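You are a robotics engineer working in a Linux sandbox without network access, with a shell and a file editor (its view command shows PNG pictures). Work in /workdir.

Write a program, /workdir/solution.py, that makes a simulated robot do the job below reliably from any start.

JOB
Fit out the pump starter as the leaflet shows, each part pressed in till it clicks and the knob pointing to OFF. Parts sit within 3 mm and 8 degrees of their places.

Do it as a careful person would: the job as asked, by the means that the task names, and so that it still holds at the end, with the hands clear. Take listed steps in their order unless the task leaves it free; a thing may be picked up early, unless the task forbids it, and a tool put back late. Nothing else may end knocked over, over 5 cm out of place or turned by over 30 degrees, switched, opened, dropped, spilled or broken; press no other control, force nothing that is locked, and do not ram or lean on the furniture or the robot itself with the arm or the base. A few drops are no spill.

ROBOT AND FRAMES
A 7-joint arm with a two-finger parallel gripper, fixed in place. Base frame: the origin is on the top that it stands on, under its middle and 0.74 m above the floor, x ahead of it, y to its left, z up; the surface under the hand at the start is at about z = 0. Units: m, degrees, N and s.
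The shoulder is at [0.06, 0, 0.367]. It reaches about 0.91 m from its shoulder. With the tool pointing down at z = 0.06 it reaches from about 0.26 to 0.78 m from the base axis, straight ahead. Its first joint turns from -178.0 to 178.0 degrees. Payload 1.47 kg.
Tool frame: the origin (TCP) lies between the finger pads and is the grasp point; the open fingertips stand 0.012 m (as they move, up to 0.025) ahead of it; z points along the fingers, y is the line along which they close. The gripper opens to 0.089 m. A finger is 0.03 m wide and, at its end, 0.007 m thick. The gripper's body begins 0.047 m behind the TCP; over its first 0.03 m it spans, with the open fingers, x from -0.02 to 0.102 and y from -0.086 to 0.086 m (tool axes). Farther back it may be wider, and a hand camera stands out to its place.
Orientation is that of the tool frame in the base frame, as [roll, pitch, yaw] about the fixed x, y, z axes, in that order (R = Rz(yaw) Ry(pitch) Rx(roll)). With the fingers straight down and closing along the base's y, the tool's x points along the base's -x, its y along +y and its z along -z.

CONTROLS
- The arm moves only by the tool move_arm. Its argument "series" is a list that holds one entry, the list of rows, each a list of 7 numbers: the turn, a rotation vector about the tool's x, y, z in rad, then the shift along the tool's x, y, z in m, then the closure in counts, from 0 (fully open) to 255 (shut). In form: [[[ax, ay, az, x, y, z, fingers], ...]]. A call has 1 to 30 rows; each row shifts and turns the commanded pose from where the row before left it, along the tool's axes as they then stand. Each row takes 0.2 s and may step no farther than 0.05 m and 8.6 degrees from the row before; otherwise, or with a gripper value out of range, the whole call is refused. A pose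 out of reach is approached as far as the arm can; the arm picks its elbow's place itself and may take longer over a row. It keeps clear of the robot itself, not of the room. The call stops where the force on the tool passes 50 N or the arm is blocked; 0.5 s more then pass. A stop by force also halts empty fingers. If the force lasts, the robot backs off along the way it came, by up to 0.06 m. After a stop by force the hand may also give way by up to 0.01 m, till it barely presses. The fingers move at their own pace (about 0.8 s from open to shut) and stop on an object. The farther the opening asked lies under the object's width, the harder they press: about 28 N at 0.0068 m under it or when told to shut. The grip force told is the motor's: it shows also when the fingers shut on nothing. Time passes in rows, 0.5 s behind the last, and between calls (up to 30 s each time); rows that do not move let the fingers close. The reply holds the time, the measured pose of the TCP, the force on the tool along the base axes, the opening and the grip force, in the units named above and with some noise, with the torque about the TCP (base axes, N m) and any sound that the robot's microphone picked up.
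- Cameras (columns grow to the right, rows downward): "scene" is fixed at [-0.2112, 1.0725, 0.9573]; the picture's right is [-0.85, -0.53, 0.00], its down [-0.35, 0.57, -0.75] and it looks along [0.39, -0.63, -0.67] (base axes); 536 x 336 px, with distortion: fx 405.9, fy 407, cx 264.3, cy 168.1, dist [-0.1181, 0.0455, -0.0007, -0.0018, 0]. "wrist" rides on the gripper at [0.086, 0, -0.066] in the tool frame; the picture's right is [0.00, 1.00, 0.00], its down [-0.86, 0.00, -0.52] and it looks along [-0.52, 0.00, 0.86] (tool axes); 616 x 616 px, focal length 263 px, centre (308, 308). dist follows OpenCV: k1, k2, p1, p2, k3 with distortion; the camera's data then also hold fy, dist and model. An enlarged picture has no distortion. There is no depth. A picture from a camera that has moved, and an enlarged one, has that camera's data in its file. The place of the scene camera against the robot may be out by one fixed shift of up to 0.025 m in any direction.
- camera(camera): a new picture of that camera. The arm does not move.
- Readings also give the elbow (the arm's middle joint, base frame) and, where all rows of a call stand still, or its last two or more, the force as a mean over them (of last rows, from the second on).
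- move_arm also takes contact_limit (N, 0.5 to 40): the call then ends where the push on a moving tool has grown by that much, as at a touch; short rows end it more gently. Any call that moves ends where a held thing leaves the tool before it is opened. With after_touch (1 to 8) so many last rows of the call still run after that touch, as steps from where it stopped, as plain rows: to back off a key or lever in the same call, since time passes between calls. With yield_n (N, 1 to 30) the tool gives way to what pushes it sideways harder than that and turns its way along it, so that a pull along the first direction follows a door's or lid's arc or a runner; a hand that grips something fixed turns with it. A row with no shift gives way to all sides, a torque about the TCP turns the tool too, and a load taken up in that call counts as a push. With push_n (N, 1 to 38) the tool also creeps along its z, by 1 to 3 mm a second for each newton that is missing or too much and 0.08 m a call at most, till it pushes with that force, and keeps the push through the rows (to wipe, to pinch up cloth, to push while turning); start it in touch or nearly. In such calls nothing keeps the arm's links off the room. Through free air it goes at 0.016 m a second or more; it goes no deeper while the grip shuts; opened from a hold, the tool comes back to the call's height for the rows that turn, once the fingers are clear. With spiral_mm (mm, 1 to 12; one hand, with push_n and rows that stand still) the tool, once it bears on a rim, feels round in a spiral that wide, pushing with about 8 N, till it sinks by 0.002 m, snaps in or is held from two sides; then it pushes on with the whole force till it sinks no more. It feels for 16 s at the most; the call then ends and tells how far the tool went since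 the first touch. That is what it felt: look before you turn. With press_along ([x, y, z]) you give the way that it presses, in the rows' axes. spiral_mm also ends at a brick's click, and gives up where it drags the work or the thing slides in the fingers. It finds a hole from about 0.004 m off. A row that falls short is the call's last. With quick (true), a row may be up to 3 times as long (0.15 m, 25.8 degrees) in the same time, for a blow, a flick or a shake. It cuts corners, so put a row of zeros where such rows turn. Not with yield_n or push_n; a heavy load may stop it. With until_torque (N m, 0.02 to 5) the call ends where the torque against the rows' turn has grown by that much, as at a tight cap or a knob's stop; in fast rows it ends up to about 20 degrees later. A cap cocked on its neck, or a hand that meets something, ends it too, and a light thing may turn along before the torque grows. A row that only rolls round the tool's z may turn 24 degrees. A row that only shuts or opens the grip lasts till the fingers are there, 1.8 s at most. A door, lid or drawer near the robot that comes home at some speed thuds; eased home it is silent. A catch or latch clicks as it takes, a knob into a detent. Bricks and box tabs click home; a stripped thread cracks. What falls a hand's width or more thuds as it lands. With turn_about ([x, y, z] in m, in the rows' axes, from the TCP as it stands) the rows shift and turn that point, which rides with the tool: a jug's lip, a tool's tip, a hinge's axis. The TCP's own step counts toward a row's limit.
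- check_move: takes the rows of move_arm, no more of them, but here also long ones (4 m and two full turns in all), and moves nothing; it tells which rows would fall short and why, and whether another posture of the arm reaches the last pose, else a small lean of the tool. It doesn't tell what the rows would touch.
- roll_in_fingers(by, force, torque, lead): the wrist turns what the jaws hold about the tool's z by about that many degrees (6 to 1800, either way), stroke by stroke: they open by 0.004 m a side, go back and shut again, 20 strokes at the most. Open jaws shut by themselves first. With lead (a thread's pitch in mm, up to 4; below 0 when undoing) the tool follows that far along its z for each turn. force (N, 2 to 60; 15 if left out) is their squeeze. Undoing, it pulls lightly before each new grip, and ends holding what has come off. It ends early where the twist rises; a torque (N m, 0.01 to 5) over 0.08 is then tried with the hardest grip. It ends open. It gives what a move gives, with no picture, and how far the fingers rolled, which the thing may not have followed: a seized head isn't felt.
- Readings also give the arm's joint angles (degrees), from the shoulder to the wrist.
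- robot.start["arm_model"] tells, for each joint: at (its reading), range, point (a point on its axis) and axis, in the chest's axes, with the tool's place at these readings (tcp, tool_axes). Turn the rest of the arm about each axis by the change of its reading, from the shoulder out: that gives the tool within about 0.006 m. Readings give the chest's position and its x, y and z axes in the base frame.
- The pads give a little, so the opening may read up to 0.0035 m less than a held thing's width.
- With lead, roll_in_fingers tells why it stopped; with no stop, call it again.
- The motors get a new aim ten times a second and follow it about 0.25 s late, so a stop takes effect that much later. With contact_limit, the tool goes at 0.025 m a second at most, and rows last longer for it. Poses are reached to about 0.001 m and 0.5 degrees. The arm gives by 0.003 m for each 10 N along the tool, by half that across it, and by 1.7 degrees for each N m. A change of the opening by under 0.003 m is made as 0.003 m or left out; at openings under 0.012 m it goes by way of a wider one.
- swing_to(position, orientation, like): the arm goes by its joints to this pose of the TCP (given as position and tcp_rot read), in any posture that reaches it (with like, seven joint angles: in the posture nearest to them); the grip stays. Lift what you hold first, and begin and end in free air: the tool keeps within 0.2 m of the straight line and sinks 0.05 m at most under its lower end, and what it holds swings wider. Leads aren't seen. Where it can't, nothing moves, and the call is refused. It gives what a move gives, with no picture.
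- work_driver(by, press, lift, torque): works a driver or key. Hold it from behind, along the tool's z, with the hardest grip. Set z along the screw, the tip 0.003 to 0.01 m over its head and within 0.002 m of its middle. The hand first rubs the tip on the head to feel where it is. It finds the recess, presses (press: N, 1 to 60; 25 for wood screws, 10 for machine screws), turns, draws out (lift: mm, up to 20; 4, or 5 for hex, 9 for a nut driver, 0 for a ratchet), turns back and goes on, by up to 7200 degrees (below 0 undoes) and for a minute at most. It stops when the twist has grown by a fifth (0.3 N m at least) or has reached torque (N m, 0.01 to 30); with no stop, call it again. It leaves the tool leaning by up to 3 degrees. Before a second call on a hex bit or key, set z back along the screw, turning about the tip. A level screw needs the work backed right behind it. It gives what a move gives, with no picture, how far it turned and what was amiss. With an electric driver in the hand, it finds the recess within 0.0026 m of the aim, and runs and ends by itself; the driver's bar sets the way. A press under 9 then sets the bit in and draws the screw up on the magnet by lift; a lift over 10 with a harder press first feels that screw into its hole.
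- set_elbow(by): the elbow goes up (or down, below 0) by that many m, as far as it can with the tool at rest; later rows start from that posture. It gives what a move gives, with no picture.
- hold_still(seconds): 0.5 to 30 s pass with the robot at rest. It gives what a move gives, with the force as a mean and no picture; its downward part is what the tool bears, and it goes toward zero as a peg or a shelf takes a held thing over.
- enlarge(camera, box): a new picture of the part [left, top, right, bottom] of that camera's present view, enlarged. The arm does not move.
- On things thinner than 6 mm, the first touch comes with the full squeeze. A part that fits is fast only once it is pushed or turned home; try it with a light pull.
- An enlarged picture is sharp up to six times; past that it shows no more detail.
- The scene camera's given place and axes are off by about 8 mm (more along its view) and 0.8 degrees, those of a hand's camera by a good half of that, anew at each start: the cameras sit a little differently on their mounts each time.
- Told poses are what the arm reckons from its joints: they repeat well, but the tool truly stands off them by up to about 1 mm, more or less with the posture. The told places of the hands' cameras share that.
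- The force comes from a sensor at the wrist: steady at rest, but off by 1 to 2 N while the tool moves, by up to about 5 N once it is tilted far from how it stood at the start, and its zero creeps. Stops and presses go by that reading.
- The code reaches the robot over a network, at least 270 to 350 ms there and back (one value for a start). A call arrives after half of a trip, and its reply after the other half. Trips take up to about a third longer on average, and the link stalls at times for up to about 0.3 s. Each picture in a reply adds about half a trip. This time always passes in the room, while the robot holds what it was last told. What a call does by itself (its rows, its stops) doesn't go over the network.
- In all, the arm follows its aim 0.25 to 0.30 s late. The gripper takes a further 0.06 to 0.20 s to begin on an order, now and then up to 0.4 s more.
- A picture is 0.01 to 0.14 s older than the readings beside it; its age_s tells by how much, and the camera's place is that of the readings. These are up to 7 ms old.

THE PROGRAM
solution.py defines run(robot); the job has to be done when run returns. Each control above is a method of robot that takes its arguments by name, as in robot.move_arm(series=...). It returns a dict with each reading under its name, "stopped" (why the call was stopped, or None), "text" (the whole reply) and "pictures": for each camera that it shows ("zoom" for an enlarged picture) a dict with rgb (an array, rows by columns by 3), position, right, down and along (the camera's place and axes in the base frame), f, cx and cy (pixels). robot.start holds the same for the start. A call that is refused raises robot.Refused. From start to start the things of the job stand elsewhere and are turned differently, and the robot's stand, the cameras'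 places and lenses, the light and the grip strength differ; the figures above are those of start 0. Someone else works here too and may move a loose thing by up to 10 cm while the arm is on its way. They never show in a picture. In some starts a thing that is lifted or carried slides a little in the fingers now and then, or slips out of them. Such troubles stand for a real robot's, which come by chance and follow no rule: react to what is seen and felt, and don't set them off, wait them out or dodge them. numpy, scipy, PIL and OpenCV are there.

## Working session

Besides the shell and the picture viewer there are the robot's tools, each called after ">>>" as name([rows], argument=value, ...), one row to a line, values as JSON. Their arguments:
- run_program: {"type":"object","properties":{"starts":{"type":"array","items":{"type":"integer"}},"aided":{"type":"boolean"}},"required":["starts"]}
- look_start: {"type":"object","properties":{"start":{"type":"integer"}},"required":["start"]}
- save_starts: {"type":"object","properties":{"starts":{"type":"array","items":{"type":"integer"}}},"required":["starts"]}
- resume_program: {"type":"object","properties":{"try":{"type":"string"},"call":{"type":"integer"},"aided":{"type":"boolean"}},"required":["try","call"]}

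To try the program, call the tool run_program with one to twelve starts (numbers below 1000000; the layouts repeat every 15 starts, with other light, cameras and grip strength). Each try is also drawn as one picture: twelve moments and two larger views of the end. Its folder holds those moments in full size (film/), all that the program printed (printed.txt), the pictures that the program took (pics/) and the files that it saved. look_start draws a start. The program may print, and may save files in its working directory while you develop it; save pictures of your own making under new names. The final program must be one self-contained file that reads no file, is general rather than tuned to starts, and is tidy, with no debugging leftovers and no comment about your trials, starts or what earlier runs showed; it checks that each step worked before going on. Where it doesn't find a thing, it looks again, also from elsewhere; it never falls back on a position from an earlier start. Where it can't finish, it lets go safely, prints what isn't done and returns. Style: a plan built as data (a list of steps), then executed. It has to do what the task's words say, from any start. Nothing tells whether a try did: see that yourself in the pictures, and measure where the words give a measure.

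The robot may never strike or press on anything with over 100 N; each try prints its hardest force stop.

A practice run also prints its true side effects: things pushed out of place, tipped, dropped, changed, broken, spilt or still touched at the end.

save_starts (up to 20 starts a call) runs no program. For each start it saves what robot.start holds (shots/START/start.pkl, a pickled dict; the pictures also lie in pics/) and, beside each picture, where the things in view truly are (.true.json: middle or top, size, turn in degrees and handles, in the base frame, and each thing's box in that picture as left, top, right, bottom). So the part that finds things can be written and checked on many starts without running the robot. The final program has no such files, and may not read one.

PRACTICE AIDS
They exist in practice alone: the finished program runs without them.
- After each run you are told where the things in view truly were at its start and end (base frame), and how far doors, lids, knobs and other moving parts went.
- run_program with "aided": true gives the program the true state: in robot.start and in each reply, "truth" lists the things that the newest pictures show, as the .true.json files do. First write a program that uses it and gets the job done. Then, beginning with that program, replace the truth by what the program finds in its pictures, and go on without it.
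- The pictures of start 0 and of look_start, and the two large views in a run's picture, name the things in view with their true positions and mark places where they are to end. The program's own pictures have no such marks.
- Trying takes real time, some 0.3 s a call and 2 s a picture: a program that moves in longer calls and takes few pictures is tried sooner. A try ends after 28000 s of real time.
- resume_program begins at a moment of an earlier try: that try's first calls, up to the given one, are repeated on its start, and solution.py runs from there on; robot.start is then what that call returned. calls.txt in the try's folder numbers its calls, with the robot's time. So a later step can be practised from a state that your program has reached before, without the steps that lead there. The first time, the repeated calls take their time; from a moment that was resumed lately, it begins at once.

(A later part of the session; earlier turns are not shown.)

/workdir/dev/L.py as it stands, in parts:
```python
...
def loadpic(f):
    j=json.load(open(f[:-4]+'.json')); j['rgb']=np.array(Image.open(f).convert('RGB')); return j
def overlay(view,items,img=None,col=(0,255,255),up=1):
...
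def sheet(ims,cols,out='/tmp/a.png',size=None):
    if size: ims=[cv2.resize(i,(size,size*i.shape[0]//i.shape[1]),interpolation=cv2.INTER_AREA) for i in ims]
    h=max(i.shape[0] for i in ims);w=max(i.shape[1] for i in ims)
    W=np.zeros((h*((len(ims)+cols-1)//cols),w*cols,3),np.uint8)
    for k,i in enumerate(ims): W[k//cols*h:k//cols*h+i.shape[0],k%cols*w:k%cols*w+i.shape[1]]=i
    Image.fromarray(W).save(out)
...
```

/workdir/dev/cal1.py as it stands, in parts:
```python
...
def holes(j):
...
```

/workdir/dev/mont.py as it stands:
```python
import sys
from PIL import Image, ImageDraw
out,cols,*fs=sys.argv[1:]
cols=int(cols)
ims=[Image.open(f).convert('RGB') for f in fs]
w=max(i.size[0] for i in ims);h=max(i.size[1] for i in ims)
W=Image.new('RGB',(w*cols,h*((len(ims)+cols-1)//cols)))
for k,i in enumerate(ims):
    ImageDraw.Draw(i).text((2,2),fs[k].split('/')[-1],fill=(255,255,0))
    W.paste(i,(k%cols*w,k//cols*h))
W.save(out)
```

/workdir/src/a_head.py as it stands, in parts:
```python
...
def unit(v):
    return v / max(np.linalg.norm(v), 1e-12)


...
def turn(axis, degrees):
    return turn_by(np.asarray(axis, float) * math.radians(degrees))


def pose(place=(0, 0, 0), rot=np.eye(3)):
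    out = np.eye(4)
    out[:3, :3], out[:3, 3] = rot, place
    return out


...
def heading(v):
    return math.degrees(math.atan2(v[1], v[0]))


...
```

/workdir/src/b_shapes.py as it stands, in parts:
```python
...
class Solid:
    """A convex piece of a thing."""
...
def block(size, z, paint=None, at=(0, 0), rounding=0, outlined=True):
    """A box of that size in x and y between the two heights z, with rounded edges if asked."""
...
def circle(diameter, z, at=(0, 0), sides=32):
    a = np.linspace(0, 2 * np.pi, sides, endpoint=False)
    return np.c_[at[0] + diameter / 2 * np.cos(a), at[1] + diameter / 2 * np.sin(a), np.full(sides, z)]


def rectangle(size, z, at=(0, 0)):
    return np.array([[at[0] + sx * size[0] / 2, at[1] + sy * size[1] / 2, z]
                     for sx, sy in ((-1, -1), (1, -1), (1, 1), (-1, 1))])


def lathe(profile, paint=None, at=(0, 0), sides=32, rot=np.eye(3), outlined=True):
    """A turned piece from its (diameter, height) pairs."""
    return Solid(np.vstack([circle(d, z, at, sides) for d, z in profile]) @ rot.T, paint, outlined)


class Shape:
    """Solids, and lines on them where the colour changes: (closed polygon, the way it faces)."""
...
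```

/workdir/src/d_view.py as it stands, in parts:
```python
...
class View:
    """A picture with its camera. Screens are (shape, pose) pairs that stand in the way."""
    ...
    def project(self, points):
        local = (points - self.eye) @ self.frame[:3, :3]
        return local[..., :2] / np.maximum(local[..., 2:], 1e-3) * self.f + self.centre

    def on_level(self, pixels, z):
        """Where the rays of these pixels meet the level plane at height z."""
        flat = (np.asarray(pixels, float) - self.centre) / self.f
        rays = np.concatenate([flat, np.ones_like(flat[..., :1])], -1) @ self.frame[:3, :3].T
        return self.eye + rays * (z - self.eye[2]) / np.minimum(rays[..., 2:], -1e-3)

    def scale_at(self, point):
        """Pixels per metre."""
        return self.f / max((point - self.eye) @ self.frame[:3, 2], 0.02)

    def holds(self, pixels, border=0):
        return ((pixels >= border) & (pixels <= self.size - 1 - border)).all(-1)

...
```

View /tmp/a.png

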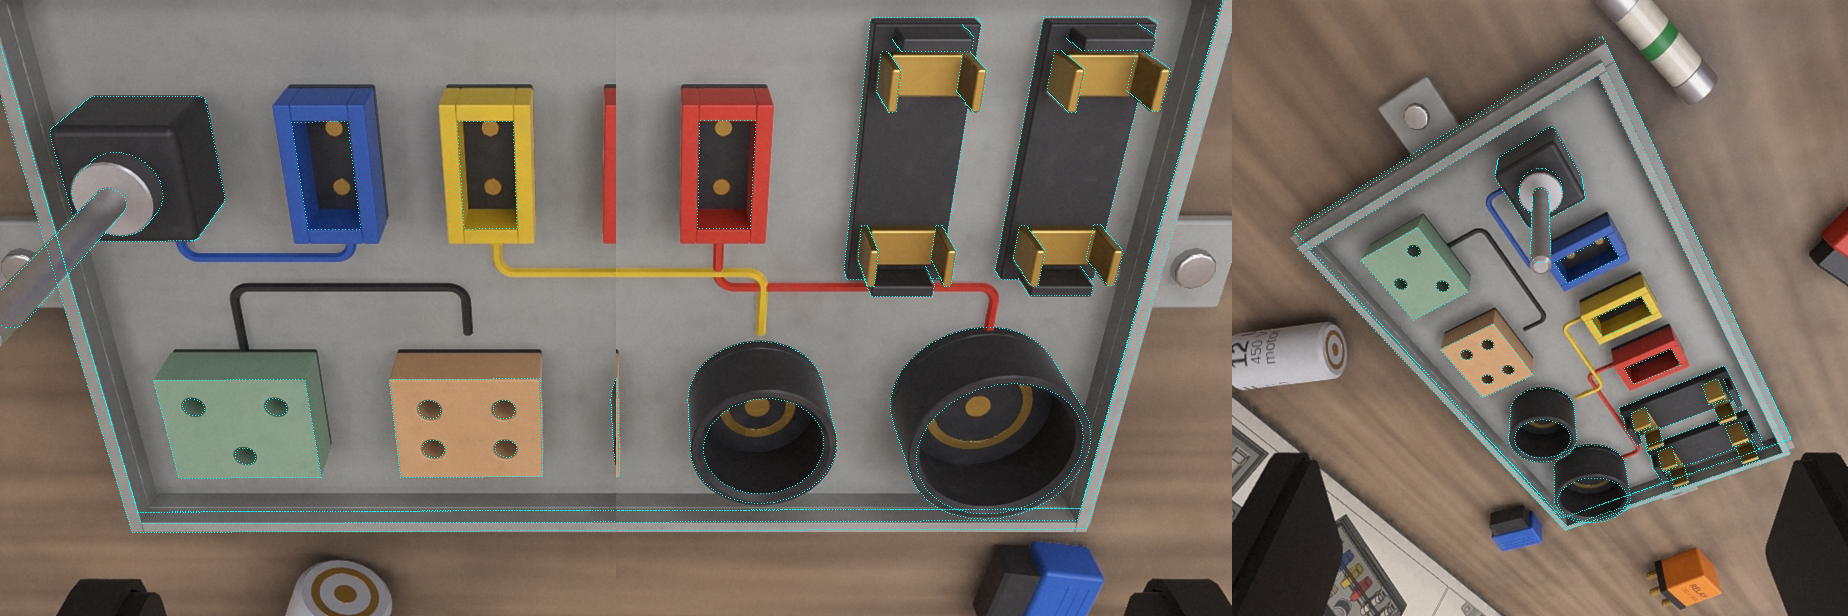

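View /tmp/b.png

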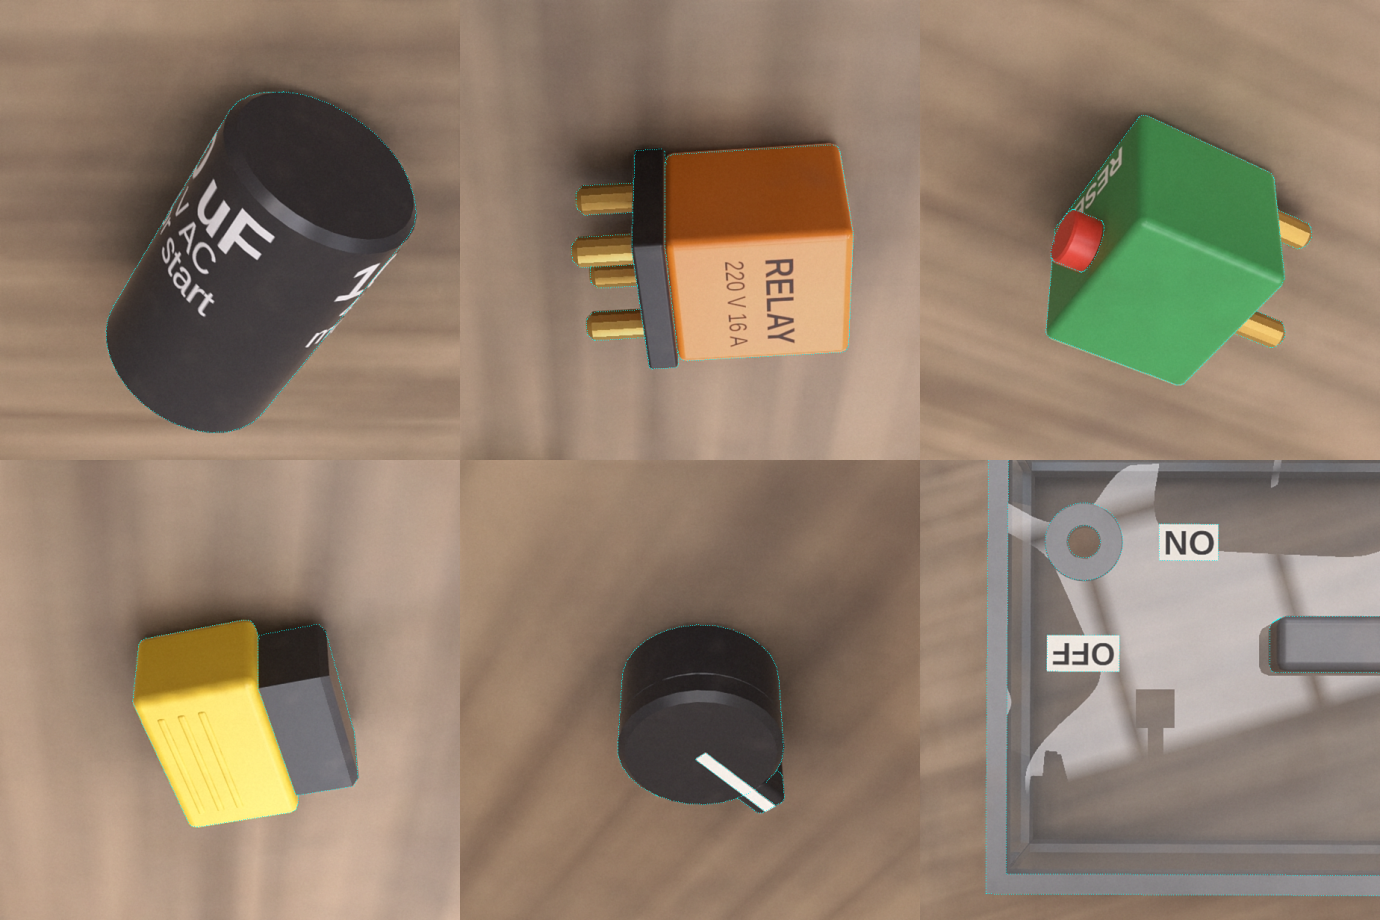

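```bash
cd /workdir
cd src; cat > f_arm.py <<'E'
# ---------------------------------------------------------------------------------------------
# The arm's geometry
# ---------------------------------------------------------------------------------------------

DOWN = np.diag([-1.0, 1, -1])
SHOULDER = np.array([0.06, 0, 0.367])
OPENINGS = np.array([0, 8.1, 16, 26, 36.7, 46.8, 67.5, 88.8]) * MM
CLOSURES = [255, 230, 210, 180, 150, 120, 60, 0]
TIP_LEADS = np.array([24.6, 25, 25.2, 25.1, 24.5, 23.4, 19.2, 12]) * MM
PAD_HALF, PAD_LENGTH = 15 * MM, 42 * MM


def tip_lead(opening):
    """How far the fingertips stand ahead of the TCP."""
    return float(np.interp(opening, OPENINGS, TIP_LEADS))


def finger_shape(opening):
    side, tip = opening / MM / 2, tip_lead(opening) / MM
    sections = ((tip, 0, 7), (tip - 22, 0, 11), (tip - 42, 0, 18), (tip - 60, 0, 22))
    return Shape([Solid([(x, s * (side + y), z) for z, *ys in sections for y in ys for x in (-15, 15)])
                  for s in (-1, 1)])


def hand_balls(opening):
    """Balls (x, y, z, radius) that fill the hand, in the tool's frame; the fingers come first."""
    side, tip = opening / MM / 2, tip_lead(opening) / MM
    balls = [(x * (15 - r), s * (side + r), tip - back, r)
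             for back, r, across in ((2.5, 3.5, 5), (9, 4, 4), (17, 5, 3), (27, 6, 3), (38, 8, 2))
             for x in np.linspace(-1, 1, across) for s in (-1, 1)]
    balls += [(0, s * (side + out), z, r) for s in (-1, 1)
              for out, z, r in ((10, tip - 53, 14), (18, tip - 68, 15), (28, -68, 16))]
    balls += [(0, y, -68, 23) for y in (-32, 0, 32)] + [(0, y, -97, 32) for y in (-24, 24)]
    balls += [(0, y, -128, 38) for y in (-16, 16)] + [(-38, y, z, 20) for y in (-14, 14) for z in (-100, -120)]
    balls += [(86, 0, -66, 21), (68, 0, -88, 10), (52, 0, -104, 10), (0, 0, -165, 52), (0, 0, -205, 48)]
    return np.array(balls) * MM


FINGER_BALLS = 34


class Chain:
    """Forward and inverse kinematics, for many postures at a time."""

    def __init__(self, start):
        model, chest = start["arm_model"], np.array(start["chest position"])
        self.zero = np.radians(model["at"])
        self.points = np.array(model["point"]) + chest
        self.axes = np.array([unit(np.array(a)) for a in model["axis"]])
        self.tool = reply_pose(start)
        self.low, self.high = np.radians(np.array(model["range"]) + [7, -7]).T
        self.low[3], self.high[3] = np.radians([14, 163])
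        self.skews = np.array([np.cross(np.eye(3), a) for a in self.axes])

    def forward(self, q):
        """Tool poses, and each joint's point and axis."""
        n = len(q)
        rot, place = np.tile(np.eye(3), (n, 1, 1)), np.zeros((n, 3))
        points, axes = np.empty((n, 7, 3)), np.empty((n, 7, 3))
        for j, skew in enumerate(self.skews):
            points[:, j], axes[:, j] = rot @ self.points[j] + place, rot @ self.axes[j]
            a = (q[:, j] - self.zero[j])[:, None, None]
            rot = rot @ (np.eye(3) + np.sin(a) * skew + (1 - np.cos(a)) * (skew @ skew))
            place = points[:, j] - rot @ self.points[j]
        tools = np.tile(np.eye(4), (n, 1, 1))
        tools[:, :3, :3], tools[:, :3, 3] = rot @ self.tool[:3, :3], rot @ self.tool[:3, 3] + place
        return tools, points, axes

    def seeds(self, goals):
        """Elbow-up postures near the goals, with the last joint turned to suit."""
        wrist = goals[:, :3, 3] - 0.2 * goals[:, :3, 2] - SHOULDER
        far = np.hypot(wrist[:, 0], wrist[:, 1])
        q = np.zeros((len(goals), 7))
        q[:, 0] = np.arctan2(wrist[:, 1], wrist[:, 0])
        q[:, 1] = np.interp(far, [0.2, 0.5, 0.7], [-0.3, 0.6, 1.2])
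        q[:, 3] = np.interp(far, [0.2, 0.5, 0.7], [2.7, 1.9, 0.9])
        q[:, 5] = np.pi + q[:, 1] * -1 - q[:, 3]
        tools = self.forward(q)[0]
        rest = tools[:, :3, :3].transpose(0, 2, 1) @ goals[:, :3, :3]
        q[:, 6] = np.arctan2(rest[:, 1, 0] - rest[:, 0, 1], rest[:, 0, 0] + rest[:, 1, 1])
        return q

    def solve(self, goals, q=None, rounds=40):
        """Postures for the goals, with the elbow kept up, and whether each reaches its goal."""
        goals = np.asarray(goals)
        q = np.clip(self.seeds(goals) if q is None else np.broadcast_to(q, (len(goals), 7)), self.low, self.high)
        for k in range(rounds + 1):
            tools, points, axes = self.forward(q)
            twist = Rotation.from_matrix(goals[:, :3, :3] @ tools[:, :3, :3].transpose(0, 2, 1)).as_rotvec()
            miss = np.c_[goals[:, :3, 3] - tools[:, :3, 3], 0.25 * twist]
            if k == rounds:
                return q, np.linalg.norm(miss, axis=1) < 0.7 * MM
            slopes = np.concatenate([np.cross(axes, tools[:, None, :3, 3] - points), 0.25 * axes], 2)
            wish = np.zeros_like(q)
            if k < rounds - 8:
                wish[:, 2], wish[:, 4] = -0.4 * q[:, 2], -0.05 * q[:, 4]
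            rest = miss - (wish[:, None] @ slopes)[:, 0]
            normal = slopes.transpose(0, 2, 1) @ slopes + 2e-4 * np.eye(6)
            step = wish + (slopes @ np.linalg.solve(normal, rest[..., None]))[..., 0]
            step *= 0.35 / np.maximum(np.abs(step).max(1, keepdims=True), 0.35)
            q = np.clip(q + step, self.low, self.high)

    def arm_balls(self, q):
        """Balls along the upper arm, the forearm and the wrist."""
        _, points, _ = self.forward(q)
        shoulder, elbow, wrist, last = points[:, 1], points[:, 3], points[:, 5], points[:, 6]
        flange = last - 0.097 * self.forward(q)[0][:, :3, 2]
        parts = [(shoulder + t * (elbow - shoulder), 0.075) for t in (0.6, 1)]
        parts += [(elbow + t * (wrist - elbow), r) for t, r in ((0.25, 0.08), (0.5, 0.07), (0.75, 0.07), (1, 0.07))]
        parts += [(flange, 0.058)]
        return np.stack([np.c_[p, np.full(len(q), r)] for p, r in parts], 1)


def reply_pose(reply):
    return pose(reply["position"], Rotation.from_euler("xyz", reply["tcp_rot"], degrees=True).as_matrix())


def tool_axes(closing, lean):
    """The tool closing along a level axis; a lean above 0 (degrees) lowers the camera's side."""
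    return turn(closing, lean) @ np.column_stack([np.cross(closing, -Z), closing, -Z])


E
cd ../dev; cat > t1.py <<'E'
from L import *
he=pickle.load(open('b10.pkl','rb'))[1]
V=[View(loadpic(f),he) for f in sorted(glob.glob('../runs/004_start10/pics/*zoom.png'))[-4:-1]+['../runs/005_start10/pics/047_wrist.png']]
def tri(obs):
    A=0;b=0
    for v,uv in obs:
        d=unit(v.on_level(np.array(uv,float),0)-v.eye);M=np.eye(3)-np.outer(d,d);A=A+M;b=b+M@v.eye
    return np.linalg.solve(A,b)
print(tri([(V[0],(276,113)),(V[1],(273,137)),(V[2],(101,317))])*1000,tri([(V[0],(281,137)),(V[2],(126,285))])*1000)
print(V[3].on_level(np.array([[170,411],[0,387.]]),0.1)*1000)
s=pickle.load(open('../shots/10/start.pkl','rb'));K=Chain(s)
print(tool_axes(Y,30)@[0.086,0,-0.066])
print(K.forward(np.radians([[0,0,0,90,0,90,0]]))[0], K.forward(np.radians([[0,30,0,100,0,50,0]]))[0],np.degrees(K.solve([K.tool])[0]),s['joint angles'])
for i in range(15):
    d={}
    for c in ('scene','wrist'):
        for t in json.load(open(f'../shots/{i}/pics/000_{c}.true.json'))['things']: d[(t['name'],tuple(t['centre']))]=t
    for t in d.values():
        c=np.array(t['centre']);r=np.hypot(c[0]-.06,c[1])
        if 0.23<r<0.7 or 'leaf' in t['name']: continue
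        G=[];lab=[]
        for k in range(4):
            cl=turn(Z,t['yaw']+90*k)@X
            for lean in range(-65,36,5):
                R=tool_axes(cl,lean);l=np.radians(abs(lean))
                p=c-R[:,2]*0.012;p[2]=max(c[2],0.002+0.025*np.cos(l)+0.015*np.sin(l))
                G.append(pose(p,R));lab.append((k,lean))
        t0=time.time();q,ok=K.solve(G)
        print(i,t['name'][:14],round(r,3),{k:(min(L),max(L)) for k in range(4) if (L:=[l for (kk,l),o in zip(lab,ok) if o and kk==k])})
print(time.time()-t0)
E
python3 t1.py
```

```text
[ 136.87 -130.08  101.58] [ 137.54 -129.54   70.56]
[[152.44 260.99 100.  ]
 [-37.03 259.21 100.  ]]
[-0.04  0.    0.1 ]
[[[ 1.    0.   -0.    0.53]
  [ 0.   -1.   -0.    0.  ]
  [-0.    0.   -1.    0.49]
  [ 0.    0.    0.    1.  ]]] [[[ 1.    0.   -0.    0.64]
  [ 0.   -1.   -0.    0.  ]
  [-0.    0.   -1.    0.19]
  [ 0.    0.    0.    1.  ]]] [[  41.65   -5.67    0.    118.47   -0.02   67.22 -138.33]] [36.1, -5.7, 5.3, 118.5, 0.6, 67.2, -138.8]
0 red link plug 0.219 {0: (-65, 5), 1: (-65, -5), 2: (-65, -5), 3: (-65, 5)}
0 clear starter  0.203 {0: (-65, -20), 1: (-65, -40), 3: (-65, -30)}
1 green overload 0.795 {1: (-65, -25), 3: (25, 35)}
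1 cartridge fuse 0.742 {0: (-65, -10), 2: (10, 35)}
2 black start ca 0.764 {1: (-65, -25), 3: (15, 35)}
2 cartridge fuse 0.779 {1: (-65, -20), 3: (20, 35)}
2 yellow link pl 0.792 {1: (-65, -30), 2: (-65, -40), 3: (30, 35)}
3 black start ca 0.199 {0: (-65, -5), 1: (-65, -20), 2: (-65, -5)}
3 silver run cap 0.215 {0: (-65, 5), 1: (-65, -5), 2: (-65, -5), 3: (-65, 5)}
3 cartridge fuse 0.141 {0: (-65, -60), 1: (-65, -65), 2: (-65, -40), 3: (-65, -35)}
3 clear starter  0.733 {0: (-65, -10), 1: (-65, -5), 2: (10, 35), 3: (5, 35)}
4 cartridge fuse 0.145 {0: (-65, -40), 2: (-65, -55), 3: (-65, -35)}
4 blue link plug 0.219 {0: (-65, -20), 1: (-65, 5), 2: (-65, -65), 3: (-65, -5)}
4 clear starter  0.787 {1: (-65, -25), 2: (-65, -40), 3: (25, 35)}
5 yellow link pl 0.78 {1: (-65, -25), 3: (20, 35)}
6 orange plug-in 0.722 {0: (-65, -25), 2: (5, 35)}
6 red link plug 0.763 {1: (15, 35), 3: (-65, -15)}
7 green overload 0.763 {1: (-65, -15), 3: (15, 35)}
7 cartridge fuse 0.725 {0: (5, 35), 1: (5, 35), 2: (-65, -5), 3: (-65, -5)}
7 cartridge fuse 0.787 {0: (-65, -20), 2: (20, 35)}
8 silver run cap 0.792 {0: (-65, -30), 1: (-65, -40), 2: (30, 35)}
8 red link plug 0.813 {3: (-65, -50)}
8 black pointer  0.209 {0: (-65, -5), 1: (-65, -20), 2: (-65, -5)}
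9 clear starter  0.728 {0: (-65, -10), 1: (-65, -5), 2: (5, 35), 3: (5, 35)}
10 cartridge fuse 0.178 {0: (-65, -40), 1: (-65, -25), 2: (-65, -40)}
10 red link plug 0.222 {0: (-65, 5), 1: (-65, -50), 2: (-65, -5), 3: (-65, -15)}
10 clear starter  0.227 {0: (-65, 5), 1: (-65, -5), 2: (-5, -5), 3: (-65, 10)}
11 black start ca 0.723 {0: (-65, -5), 1: (-65, -5), 2: (5, 35), 3: (5, 35)}
11 silver run cap 0.764 {0: (15, 35), 2: (-65, -25)}
11 green overload 0.826 {3: (-65, -50)}
11 cartridge fuse 0.829 {0: (-65, -40)}
12 black pointer  0.197 {0: (-65, -5), 1: (-65, -20), 2: (-65, -5)}
13 orange plug-in 0.75 {1: (10, 35), 3: (-65, -25)}
13 red link plug 0.777 {0: (-65, -20), 2: (15, 35)}
14 orange plug-in 0.799 {0: (-65, -25), 2: (25, 35)}
14 cartridge fuse 0.714 {0: (-65, 0), 1: (0, 35), 2: (0, 35), 3: (-65, 0)}
0.022289276123046875
```

```bash
cd /workdir/dev; sed -i 's/a lean above 0 (degrees) lowers the camera.s side/a lean above 0 (degrees) raises the camera/' ../src/f_arm.py; cat >> L.py <<'E'
def undistorted(p):
    K=np.array([[p['f'],0,p['cx']-.5],[0,p.get('fy',p['f']),p['cy']-.5],[0,0,1]]);K2=K.copy();K2[1,1]=p['f']
    q=dict(p);q['rgb']=cv2.undistort(p['rgb'],K,np.array(p['dist'],float),None,K2);return q
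def start(i): return pickle.load(open(f'/workdir/shots/{i}/start.pkl','rb'))
def truth(i):
    d={}
    for c in ('scene','wrist'):
        for t in json.load(open(f'/workdir/shots/{i}/pics/000_{c}.true.json'))['things']: d[(t['name'],tuple(t['centre']))]=t
    return list(d.values())
E
cat > t2.py <<'E'
from L import *
S=Shape([Solid(np.vstack([rectangle((277,390),z,(0,65)) for z in(70,101)])),lathe([(60,100),(60,900)],at=(-90,210))])
ims=[]
for i in (0,3,4,7,10,13):
    v=View(undistorted(start(i)['pictures']['scene']));ims.append(overlay(v,[(S,np.eye(4))]))
    print(i,v.eye)
sheet(ims,3)
E
python3 t2.py
```

```text
0 [-0.21  1.07  0.96]
3 [ 0.64 -1.29  1.04]
4 [ 0.58 -0.9   0.72]
7 [0.53 0.71 0.91]
10 [0.05 0.99 0.64]
13 [-0.49  0.09  1.22]
```

View /tmp/a.png

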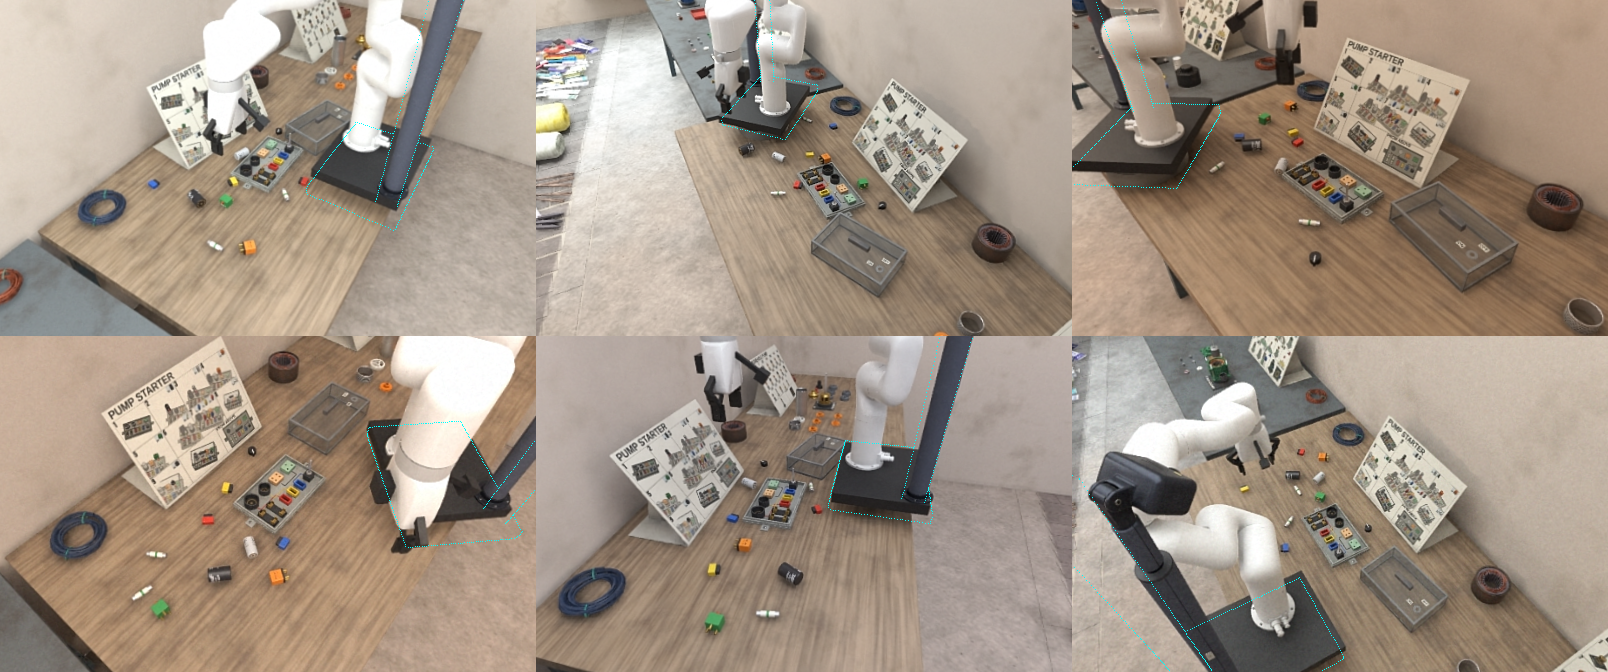

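```bash
cd /workdir/src; cat > c_things.py <<'E'
# ---------------------------------------------------------------------------------------------
# The starter and its parts. In the starter's frame x runs towards the switch, y towards the
# row of capacitors. A part's origin lies under its middle when it stands as it is fitted.
# ---------------------------------------------------------------------------------------------

CUPS = {"black": ((-84, 36), 43, 30), "silver": ((-28, 36), 35, 28)}  # place, diameter, height
RELAY_AT, TRIP_AT, SHAFT_AT = (25, 36), (81, 36), (91, -32)
RELAY_PINS = [(x, y) for x in (-9, 9) for y in (-6, 6)]
TRIP_PINS = [(-10, -7), (10, -7), (0, 8)]
LINKS_AT = {"red": (-17, -31), "yellow": (17, -31), "blue": (51, -31)}
FUSES_AT = [(-94, -31), (-58, -31)]
OFF_LABEL, ON_LABEL = ((22, 11), (91, 2)), ((18, 11), (59, -32))  # size, place on the cover


def starter_shape():
    solids = [block((240, 150), (0, 8)), block((25.5, 25.5), (8, 29.7), at=SHAFT_AT, rounding=1.5),
              lathe([(15.7, 30), (15.7, 35.7)], at=SHAFT_AT),
              lathe([(6, 35), (6, 79), (4, 80)], at=SHAFT_AT, sides=16)]
    solids += [block((3, 142), (8, 20), at=(x, 0), outlined=False) for x in (-114.5, 114.5)]
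    solids += [block((232, 3), (8, 20), at=(0, y), outlined=False) for y in (-69.5, 69.5)]
    solids += [lathe([(d - 0.2, 8.5), (d - 0.2, top)], at=at) for at, d, top in CUPS.values()]
    lines = []
    for at, pins, hole in ((RELAY_AT, RELAY_PINS, 5.5), (TRIP_AT, TRIP_PINS, 5.2)):
        solids.append(block((36, 30), (8, 22), at=at, outlined=False))
        lines += [(rectangle((36, 30), 22, at), Z)] + [(circle(hole, 22, np.add(at, p)), Z) for p in pins]
    for at in LINKS_AT.values():
        solids.append(block((18.8, 31.8), (9, 22), at=at))
        lines.append((rectangle((11.5, 24.5), 22, at), Z))
    for x, y in FUSES_AT:
        solids.append(block((22, 60), (8, 12.4), at=(x, y)))
        solids += [block((1.5, 8.6), (13, 26), at=(x + a, y + b)) for a in (-8.45, 8.45) for b in (-20, 20)]
        solids += [block((14, 3), (12, 21), at=(x, y + b), outlined=False) for b in (-28, 28)]
    return Shape(solids, lines)


def pins_at(places):
    return [lathe([(3, 0), (5, 1), (5, 10)], "gold", at, sides=10) for at in places]


def can_shape(diameter, height, paint):
    return Shape([lathe([(diameter - 3, 0), (diameter, 1.5), (diameter, height - 1.5), (diameter - 3, height)],
                        paint)])


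def link_shape(paint):
    foot = np.vstack([rectangle((9.2, 22.2), 0), rectangle((11, 24), 0.9), rectangle((11, 24), 10)])
    return Shape([block((14, 30), (10, 28), paint, rounding=1.4), Solid(foot, "black")])


def fuse_shape():
    cuts = ((-25.5, -15.5, "white"), (-15.5, -3, "white"), (-3, 3, "green"), (3, 15.5, "white"),
            (15.5, 25.5, "white"))
    return Shape([lathe([(14.2, a), (14.2, b)], paint, rot=turn(X, -90), sides=24) for a, b, paint in cuts])


STARTER = starter_shape()
RELAY = Shape([block((29, 22), (15, 44), "orange", rounding=1.2), block((29.6, 23), (10, 15), "black", rounding=0.4),
               *pins_at(RELAY_PINS)])
TRIP = Shape([block((32, 26), (10, 37), "green", rounding=1.3), lathe([(9, 37), (9, 42)], "red", (0, 5), sides=20),
              *pins_at(TRIP_PINS)])
KNOB = Shape([lathe([(26, 0), (26, 15), (24, 16)], "black", sides=28),
              block((6, 8), (10, 16), "black", (0, 14), rounding=1), block((2.2, 17), (16, 16.2), "white", (0, 8.5))])
COVER = Shape([block((240, 150), (0, 63)), block((69, 15), (62, 80), rounding=1.5)],
              [(rectangle((228, 138), 63), Z), (circle(24, 63.2, SHAFT_AT), Z), (circle(10, 63.2, SHAFT_AT), Z)]
              + [(rectangle(size, 63.1, at), Z) for size, at in (OFF_LABEL, ON_LABEL)])
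LEAFLET_SLOPE = turn(X, 54)
LEAFLET = Shape([Solid(np.vstack([rectangle((420, 327), z, (0, 163.5)) for z in (-1, 0)]) @ LEAFLET_SLOPE.T)])


E
cd ../dev; cat > e4.py <<'E'
def run(robot):
    K=Chain(robot.start);seen=set();log=[]
    az0=heading(np.array(robot.start['position'])-SHOULDER)
    azs=[-85,-45,-5,35,70]
    if az0>0: azs=azs[::-1]
    for az in azs:
        T=pose(SHOULDER*[1,1,0]+turn(Z,az)@[0.42,0,0.38],turn(Z,az)@DOWN)
        q,ok=K.solve([T])
        r=robot.swing_to(position=T[:3,3].tolist(),orientation=Rotation.from_matrix(T[:3,:3]).as_euler('xyz',degrees=True).tolist(),like=np.degrees(q[0]).tolist())
        r=robot.camera(camera='wrist');v=View(r['pictures']['wrist']);log.append(('wide',r['pictures']['wrist'],r['truth']))
        for t in r['truth']:
            key=(t['name'],tuple(t['centre']))
            if key in seen or not any(w in t['name'] for w in('capac','relay','trip','fuse','link','cover','knob')): continue
            c=np.array(t['centre']);uv=v.project(c);h=max(52,int(v.scale_at(c)*max(t['size'])*0.7))
            if v.holds(uv,h) and uv[1]<(350 if abs(uv[0]-308)>70 else 430):
                seen.add(key);z=robot.enlarge(camera='wrist',box=[int(uv[0]-h),int(uv[1]-h),int(uv[0]+h),int(uv[1]+h)]);log.append(('zoom',z['pictures']['zoom'],t))
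    import pickle;pickle.dump(log,open('log.pkl','wb'))
E
cat > mk.sh <<'E'
#!/bin/bash
cd /workdir; cat src/[a-z]_*.py ${@/#/dev/} > solution.py; python3 -m py_compile solution.py
E
chmod +x mk.sh; ./mk.sh e4.py
```

```text
(no output)
```

>>> run_program(starts=[15,16,17,18,19,20,21,22], aided=true)

```text
start 15: the program ran to its end; ended at 22 s after 19 calls; force stops 0; side effects: none; picture: runs/006_start15/film.png
truly, at the start (base frame, m): black start capacitor middle [0.414, 0.443, 0.018], turned -111.0 degrees; silver run capacitor middle [0.419, 0.186, 0.014], turned 164.0 degrees; orange plug-in relay middle [0.18, 0.513, 0.011], turned -44.0 degrees; green overload trip middle [0.333, 0.397, 0.013], turned 174.0 degrees; cartridge fuse middle [0.191, 0.274, 0.007], turned 46.0 degrees; cartridge fuse middle [0.261, 0.551, 0.007], turned 90.0 degrees; red link plug middle [0.173, 0.188, 0.007], turned 10.0 degrees; yellow link plug middle [0.369, 0.314, 0.007], turned 57.0 degrees; blue link plug middle [0.581, 0.457, 0.007], turned -101.0 degrees; clear starter cover middle [0.243, -0.089, 0.04], turned -104.0 degrees; black pointer knob middle [0.378, -0.003, 0.008], turned 13.0 degrees
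truly, at the end (base frame, m): black start capacitor middle [0.414, 0.443, 0.018], turned -111.0 degrees; silver run capacitor middle [0.419, 0.186, 0.014], turned 164.0 degrees; orange plug-in relay middle [0.18, 0.513, 0.011], turned -44.0 degrees; green overload trip middle [0.333, 0.397, 0.013], turned 174.0 degrees; cartridge fuse middle [0.191, 0.274, 0.007], turned 46.0 degrees; cartridge fuse middle [0.261, 0.551, 0.007], turned 90.0 degrees; red link plug middle [0.173, 0.188, 0.007], turned 10.0 degrees; yellow link plug middle [0.369, 0.314, 0.007], turned 57.0 degrees; blue link plug middle [0.581, 0.457, 0.007], turned -101.0 degrees; clear starter cover middle [0.243, -0.089, 0.04], turned -104.0 degrees; black pointer knob middle [0.378, -0.003, 0.008], turned 13.0 degrees; orange stage impeller middle [0.225, -0.535, 0.009], turned -76.0 degrees; orange stage impeller middle [0.32, -0.44, 0.009], turned -41.0 degrees; orange stage impeller middle [0.225, -0.63, 0.009], turned -90.0 degrees

start 16: the program ran to its end; ended at 25 s after 21 calls; force stops 0; side effects: none; picture: runs/006_start16/film.png
truly, at the start (base frame, m): black start capacitor middle [0.644, -0.294, 0.018], turned -42.0 degrees; silver run capacitor middle [0.56, -0.233, 0.014], turned 1.0 degrees; orange plug-in relay middle [0.617, -0.033, 0.011], turned -76.0 degrees; green overload trip middle [0.707, -0.462, 0.013], turned -69.0 degrees; cartridge fuse middle [0.599, -0.14, 0.007], turned 47.0 degrees; cartridge fuse middle [0.763, -0.236, 0.007], turned 88.0 degrees; red link plug middle [0.463, -0.151, 0.007], turned -24.0 degrees; yellow link plug middle [0.643, -0.216, 0.007], turned -38.0 degrees; blue link plug middle [0.582, -0.39,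 0.007], turned 131.0 degrees; clear starter cover middle [0.126, -0.333, 0.04], turned 160.0 degrees; black pointer knob middle [0.309, -0.166, 0.008], turned 66.0 degrees; pump starter leaflet middle [0.42, -0.559, 0.133], turned 180.0 degrees
truly, at the end (base frame, m): black start capacitor middle [0.644, -0.294, 0.018], turned -42.0 degrees; silver run capacitor middle [0.56, -0.233, 0.014], turned 1.0 degrees; orange plug-in relay middle [0.617, -0.033, 0.011], turned -76.0 degrees; green overload trip middle [0.707, -0.462, 0.013], turned -69.0 degrees; cartridge fuse middle [0.599, -0.14, 0.007], turned 47.0 degrees; cartridge fuse middle [0.763, -0.236, 0.007], turned 88.0 degrees; red link plug middle [0.463, -0.151, 0.007], turned -24.0 degrees; yellow link plug middle [0.643, -0.216, 0.007], turned -38.0 degrees; blue link plug middle [0.582, -0.39, 0.007], turned 131.0 degrees; clear starter cover middle [0.126, -0.333, 0.04], turned 160.0 degrees; black pointer knob middle [0.309, -0.166, 0.008], turned 66.0 degrees

start 17: the program ran to its end; ended at 22 s after 19 calls; force stops 0; side effects: none; picture: runs/006_start17/film.png
truly, at the start (base frame, m): black start capacitor middle [0.679, 0.447, 0.018], turned 29.0 degrees; silver run capacitor middle [0.389, 0.3, 0.014], turned 100.0 degrees; orange plug-in relay middle [0.694, 0.266, 0.011], turned 156.0 degrees; green overload trip middle [0.571, 0.316, 0.013], turned -140.0 degrees; cartridge fuse middle [0.387, 0.17, 0.007], turned -75.0 degrees; cartridge fuse middle [0.741, 0.379, 0.007], turned 54.0 degrees; red link plug middle [0.685, 0.142, 0.007], turned -170.0 degrees; yellow link plug middle [0.838, 0.15, 0.007], turned -29.0 degrees; blue link plug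 middle [0.492, 0.253, 0.007], turned -176.0 degrees; clear starter cover middle [0.329, -0.105, 0.04], turned -123.0 degrees; black pointer knob middle [0.307, 0.175, 0.008], turned -145.0 degrees
truly, at the end (base frame, m): black start capacitor middle [0.679, 0.447, 0.018], turned 29.0 degrees; silver run capacitor middle [0.389, 0.3, 0.014], turned 100.0 degrees; orange plug-in relay middle [0.694, 0.266, 0.011], turned 156.0 degrees; green overload trip middle [0.571, 0.316, 0.013], turned -140.0 degrees; cartridge fuse middle [0.387, 0.17, 0.007], turned -75.0 degrees; cartridge fuse middle [0.741, 0.379, 0.007], turned 54.0 degrees; red link plug middle [0.685, 0.142, 0.007], turned -170.0 degrees; yellow link plug middle [0.838, 0.15, 0.007], turned -29.0 degrees; blue link plug middle [0.492, 0.253, 0.007], turned -176.0 degrees; clear starter cover middle [0.329, -0.105, 0.04], turned -123.0 degrees; black pointer knob middle [0.307, 0.175, 0.008], turned -145.0 degrees; strainer ring middle [0.12, -0.389, 0.015], turned -135.0 degrees; white bearing spider middle [0.053, -0.456, 0.006], turned -135.0 degrees; orange stage impeller middle [0.057, -0.325, 0.009], turned -86.0 degrees; orange stage impeller middle [-0.011, -0.392, 0.009], turned -113.0 degrees; orange stage impeller middle [-0.078, -0.46, 0.009], turned -98.0 degrees

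start 18: the program ran to its end; ended at 22 s after 17 calls; force stops 2, the hardest at 66 N; side effects: none; picture: runs/006_start18/film.png
truly, at the start (base frame, m): black start capacitor middle [0.014, -0.194, 0.018], turned 55.0 degrees; silver run capacitor middle [0.154, -0.193, 0.014], turned -104.0 degrees; orange plug-in relay middle [0.32, -0.141, 0.011], turned 136.0 degrees; green overload trip middle [0.495, -0.229, 0.013], turned -148.0 degrees; cartridge fuse middle [0.223, -0.371, 0.007], turned -69.0 degrees; cartridge fuse middle [0.168, 0.091, 0.007], turned 74.0 degrees; red link plug middle [0.276, -0.309, 0.007], turned 6.0 degrees; yellow link plug middle [0.257, -0.128, 0.007], turned 114.0 degrees; blue link plug middle [0.293, 0.083, 0.007], turned -48.0 degrees; clear starter cover middle [0.553, -0.542, 0.04], turned -19.0 degrees; black pointer knob middle [0.582, -0.308, 0.008], turned 148.0 degrees; pump starter leaflet middle [0.608, -0.081, 0.133], turned -47.0 degrees
truly, at the end (base frame, m): black start capacitor middle [0.014, -0.194, 0.018], turned 55.0 degrees; silver run capacitor middle [0.154, -0.193, 0.014], turned -104.0 degrees; orange plug-in relay middle [0.32, -0.141, 0.011], turned 136.0 degrees; green overload trip middle [0.495, -0.229, 0.013], turned -148.0 degrees; cartridge fuse middle [0.223, -0.371, 0.007], turned -69.0 degrees; cartridge fuse middle [0.168, 0.091, 0.007], turned 74.0 degrees; red link plug middle [0.276, -0.309, 0.007], turned 6.0 degrees; yellow link plug middle [0.257, -0.128, 0.007], turned 114.0 degrees; blue link plug middle [0.293, 0.083, 0.007], turned -48.0 degrees; clear starter cover middle [0.553, -0.542, 0.04], turned -19.0 degrees; black pointer knob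 middle [0.582, -0.308, 0.008], turned 148.0 degrees; drop cable coil middle [0.297, 0.255, 0.011], turned -25.0 degrees

start 19: the program ran to its end; ended at 22 s after 17 calls; force stops 0; side effects: none; picture: runs/006_start19/film.png
truly, at the start (base frame, m): black start capacitor middle [0.283, 0.085, 0.018], turned 101.0 degrees; silver run capacitor middle [0.386, -0.011, 0.014], turned 174.0 degrees; orange plug-in relay middle [0.366, 0.34, 0.011], turned -128.0 degrees; green overload trip middle [0.287, 0.248, 0.013], turned 56.0 degrees; cartridge fuse middle [0.486, -0.218, 0.007], turned -96.0 degrees; cartridge fuse middle [0.204, -0.018, 0.007], turned -28.0 degrees; red link plug middle [0.413, 0.124, 0.007], turned 143.0 degrees; yellow link plug middle [0.391, 0.181, 0.007], turned 124.0 degrees; blue link plug middle [0.23, 0.138, 0.007], turned -81.0 degrees; clear starter cover middle [0.806, -0.252, 0.04], turned -55.0 degrees; black pointer knob middle [0.509, -0.328, 0.008], turned 175.0 degrees; pump starter leaflet middle [0.675, 0.139, 0.133], turned -42.0 degrees
truly, at the end (base frame, m): black start capacitor middle [0.283, 0.085, 0.018], turned 101.0 degrees; silver run capacitor middle [0.386, -0.011, 0.014], turned 174.0 degrees; orange plug-in relay middle [0.366, 0.34, 0.011], turned -128.0 degrees; green overload trip middle [0.287, 0.248, 0.013], turned 56.0 degrees; cartridge fuse middle [0.486, -0.218, 0.007], turned -96.0 degrees; cartridge fuse middle [0.204, -0.018, 0.007], turned -28.0 degrees; red link plug middle [0.413, 0.124, 0.007], turned 143.0 degrees; yellow link plug middle [0.391, 0.181, 0.007], turned 124.0 degrees; blue link plug middle [0.23, 0.138, 0.007], turned -81.0 degrees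; clear starter cover middle [0.806, -0.252, 0.04], turned -55.0 degrees; black pointer knob middle [0.509, -0.328, 0.008], turned 175.0 degrees; drop cable coil middle [0.438, 0.467, 0.011], turned -25.0 degrees

start 20: the program ran to its end; ended at 25 s after 20 calls; force stops 0; side effects: none; picture: runs/006_start20/film.png
truly, at the start (base frame, m): black start capacitor middle [0.661, -0.128, 0.018], turned 93.0 degrees; silver run capacitor middle [0.343, -0.317, 0.014], turned 88.0 degrees; orange plug-in relay middle [0.723, 0.001, 0.011], turned -162.0 degrees; green overload trip middle [0.59, -0.361, 0.013], turned -4.0 degrees; cartridge fuse middle [0.475, 0.022, 0.007], turned -169.0 degrees; cartridge fuse middle [0.522, -0.369, 0.007], turned -43.0 degrees; red link plug middle [0.635, -0.293, 0.007], turned -180.0 degrees; yellow link plug middle [0.833, -0.103, 0.007], turned -14.0 degrees; blue link plug middle [0.704, -0.233, 0.007], turned 72.0 degrees; clear starter cover middle [0.055, -0.266, 0.04], turned 162.0 degrees; black pointer knob middle [0.348, -0.024, 0.008], turned -100.0 degrees
truly, at the end (base frame, m): black start capacitor middle [0.661, -0.128, 0.018], turned 93.0 degrees; silver run capacitor middle [0.343, -0.317, 0.014], turned 88.0 degrees; orange plug-in relay middle [0.723, 0.001, 0.011], turned -162.0 degrees; green overload trip middle [0.59, -0.361, 0.013], turned -4.0 degrees; cartridge fuse middle [0.475, 0.022, 0.007], turned -169.0 degrees; cartridge fuse middle [0.522, -0.369, 0.007], turned -43.0 degrees; red link plug middle [0.635, -0.293, 0.007], turned -180.0 degrees; yellow link plug middle [0.833, -0.103, 0.007], turned -14.0 degrees; blue link plug middle [0.704, -0.233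, 0.007], turned 72.0 degrees; clear starter cover middle [0.055, -0.266, 0.04], turned 162.0 degrees; black pointer knob middle [0.348, -0.024, 0.008], turned -100.0 degrees

start 21: the program ran to its end; ended at 24 s after 20 calls; force stops 0; side effects: none; picture: runs/006_start21/film.png
truly, at the start (base frame, m): black start capacitor middle [0.468, -0.172, 0.018], turned 103.0 degrees; silver run capacitor middle [0.491, 0.017, 0.014], turned -149.0 degrees; orange plug-in relay middle [0.691, -0.35, 0.011], turned 57.0 degrees; green overload trip middle [0.498, -0.071, 0.013], turned 42.0 degrees; cartridge fuse middle [0.675, -0.111, 0.007], turned 146.0 degrees; cartridge fuse middle [0.259, -0.369, 0.007], turned 119.0 degrees; red link plug middle [0.797, -0.196, 0.007], turned 156.0 degrees; yellow link plug middle [0.608, -0.172, 0.007], turned -64.0 degrees; blue link plug middle [0.315, -0.175, 0.007], turned 170.0 degrees; clear starter cover middle [0.034, -0.262, 0.04], turned 171.0 degrees; black pointer knob middle [0.429, -0.387, 0.008], turned 162.0 degrees; pump starter leaflet middle [0.238, -0.536, 0.133], turned 175.0 degrees
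truly, at the end (base frame, m): black start capacitor middle [0.468, -0.172, 0.018], turned 103.0 degrees; silver run capacitor middle [0.491, 0.017, 0.014], turned -149.0 degrees; orange plug-in relay middle [0.691, -0.35, 0.011], turned 57.0 degrees; green overload trip middle [0.498, -0.071, 0.013], turned 42.0 degrees; cartridge fuse middle [0.675, -0.111, 0.007], turned 146.0 degrees; cartridge fuse middle [0.259, -0.369, 0.007], turned 119.0 degrees; red link plug middle [0.797, -0.196, 0.007], turned 156.0 degrees; yellow link plug middle [0.608, -0.172, 0.007], turned -64.0 degrees; blue link plug middle [0.315, -0.175, 0.007], turned 170.0 degrees; clear starter cover middle [0.034, -0.262, 0.04], turned 171.0 degrees; black pointer knob middle [0.429, -0.387, 0.008], turned 162.0 degrees

start 22: the program ran to its end; ended at 20 s after 20 calls; force stops 0; side effects: none; picture: runs/006_start22/film.png
truly, at the start (base frame, m): black start capacitor middle [0.598, 0.279, 0.018], turned -89.0 degrees; silver run capacitor middle [0.517, 0.21, 0.014], turned 10.0 degrees; orange plug-in relay middle [0.453, 0.297, 0.011], turned 99.0 degrees; green overload trip middle [0.736, 0.354, 0.013], turned 38.0 degrees; cartridge fuse middle [0.756, 0.204, 0.007], turned -102.0 degrees; cartridge fuse middle [0.785, 0.305, 0.007], turned 123.0 degrees; red link plug middle [0.624, 0.108, 0.007], turned -92.0 degrees; yellow link plug middle [0.566, 0.007, 0.007], turned 165.0 degrees; blue link plug middle [0.433, 0.201, 0.007], turned -36.0 degrees; clear starter cover middle [0.227, -0.234, 0.04], turned -135.0 degrees; black pointer knob middle [0.484, -0.128, 0.008], turned 13.0 degrees; pump starter leaflet middle [0.66, -0.155, 0.133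], turned -135.0 degrees
truly, at the end (base frame, m): black start capacitor middle [0.598, 0.279, 0.018], turned -89.0 degrees; silver run capacitor middle [0.517, 0.21, 0.014], turned 10.0 degrees; orange plug-in relay middle [0.453, 0.297, 0.011], turned 99.0 degrees; green overload trip middle [0.736, 0.354, 0.013], turned 38.0 degrees; cartridge fuse middle [0.756, 0.204, 0.007], turned -102.0 degrees; cartridge fuse middle [0.785, 0.305, 0.007], turned 123.0 degrees; red link plug middle [0.624, 0.108, 0.007], turned -92.0 degrees; yellow link plug middle [0.566, 0.007, 0.007], turned 165.0 degrees; blue link plug middle [0.433, 0.201, 0.007], turned -36.0 degrees; clear starter cover middle [0.227, -0.234, 0.04], turned -135.0 degrees; black pointer knob middle [0.484, -0.128, 0.008], turned 13.0 degrees
```

```bash
cd /workdir; ls runs; ls -la runs/*start15
```

```text
002_start1
003_start10
004_start10
005_start10
006_start15
006_start16
006_start17
006_start18
006_start19
006_start20
006_start21
006_start22
total 16820
drwxr-xr-x  4 agent agent     4096 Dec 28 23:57 .
drwxr-xr-x 14 agent agent     4096 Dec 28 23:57 ..
-rw-r--r--  1 agent agent      324 Jan  1  1970 calls.txt
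drwxr-xr-x  2 agent agent     4096 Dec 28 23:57 film
-rw-r--r--  1 agent agent  1218604 Jan  1  1970 film.png
-rw-r--r--  1 agent agent 15951944 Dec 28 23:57 log.pkl
drwxr-xr-x  2 agent agent     4096 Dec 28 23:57 pics
-rw-r--r--  1 agent agent        0 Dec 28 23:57 printed.txt
-rw-r--r--  1 agent agent    25490 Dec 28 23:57 solution.py
```

```bash
cd /workdir/runs/006_start18; cat calls.txt | tr '\n' ';'; ls film; python3 /workdir/dev/mont.py /tmp/a.png 3 film/07* film/08* film/09* film/10* film/11* $(ls pics/*wrist.png | tail -1); python3 -c "
import pickle
for k,p,t in pickle.load(open('log.pkl','rb')):
    if k=='wide': print(p['position'],p['along'])"
```

```text
1 7.2 s swing_to;2 7.5 s camera;3 8.1 s enlarge;4 8.6 s enlarge;5 11.5 s swing_to;6 11.8 s camera;7 12.4 s enlarge;8 12.9 s enlarge;9 13.5 s enlarge;10 14.0 s enlarge;11 16.2 s swing_to;12 16.5 s camera;13 18.6 s swing_to;14 18.9 s camera;15 19.5 s enlarge;16 21.1 s swing_to;17 21.4 s camera;00_0s.png
01_0s.png
02_7s.png
03_7s.png
04_7s.png
05_12s.png
06_12s.png
07_19s.png
08_19s.png
09_19s.png
10_22s.png
11_22s.png
[ 0.0897 -0.3306  0.4454] [ 0.0472 -0.517  -0.8547]
[ 0.2959 -0.2352  0.4454] [ 0.3687 -0.3675 -0.8538]
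[ 0.3925 -0.029   0.445 ] [ 0.5189 -0.0417 -0.8538]
[0.3547 0.1566 0.4458] [ 0.461   0.2333 -0.8562]
[0.3372 0.1728 0.4427] [ 0.4474  0.3043 -0.841 ]
```

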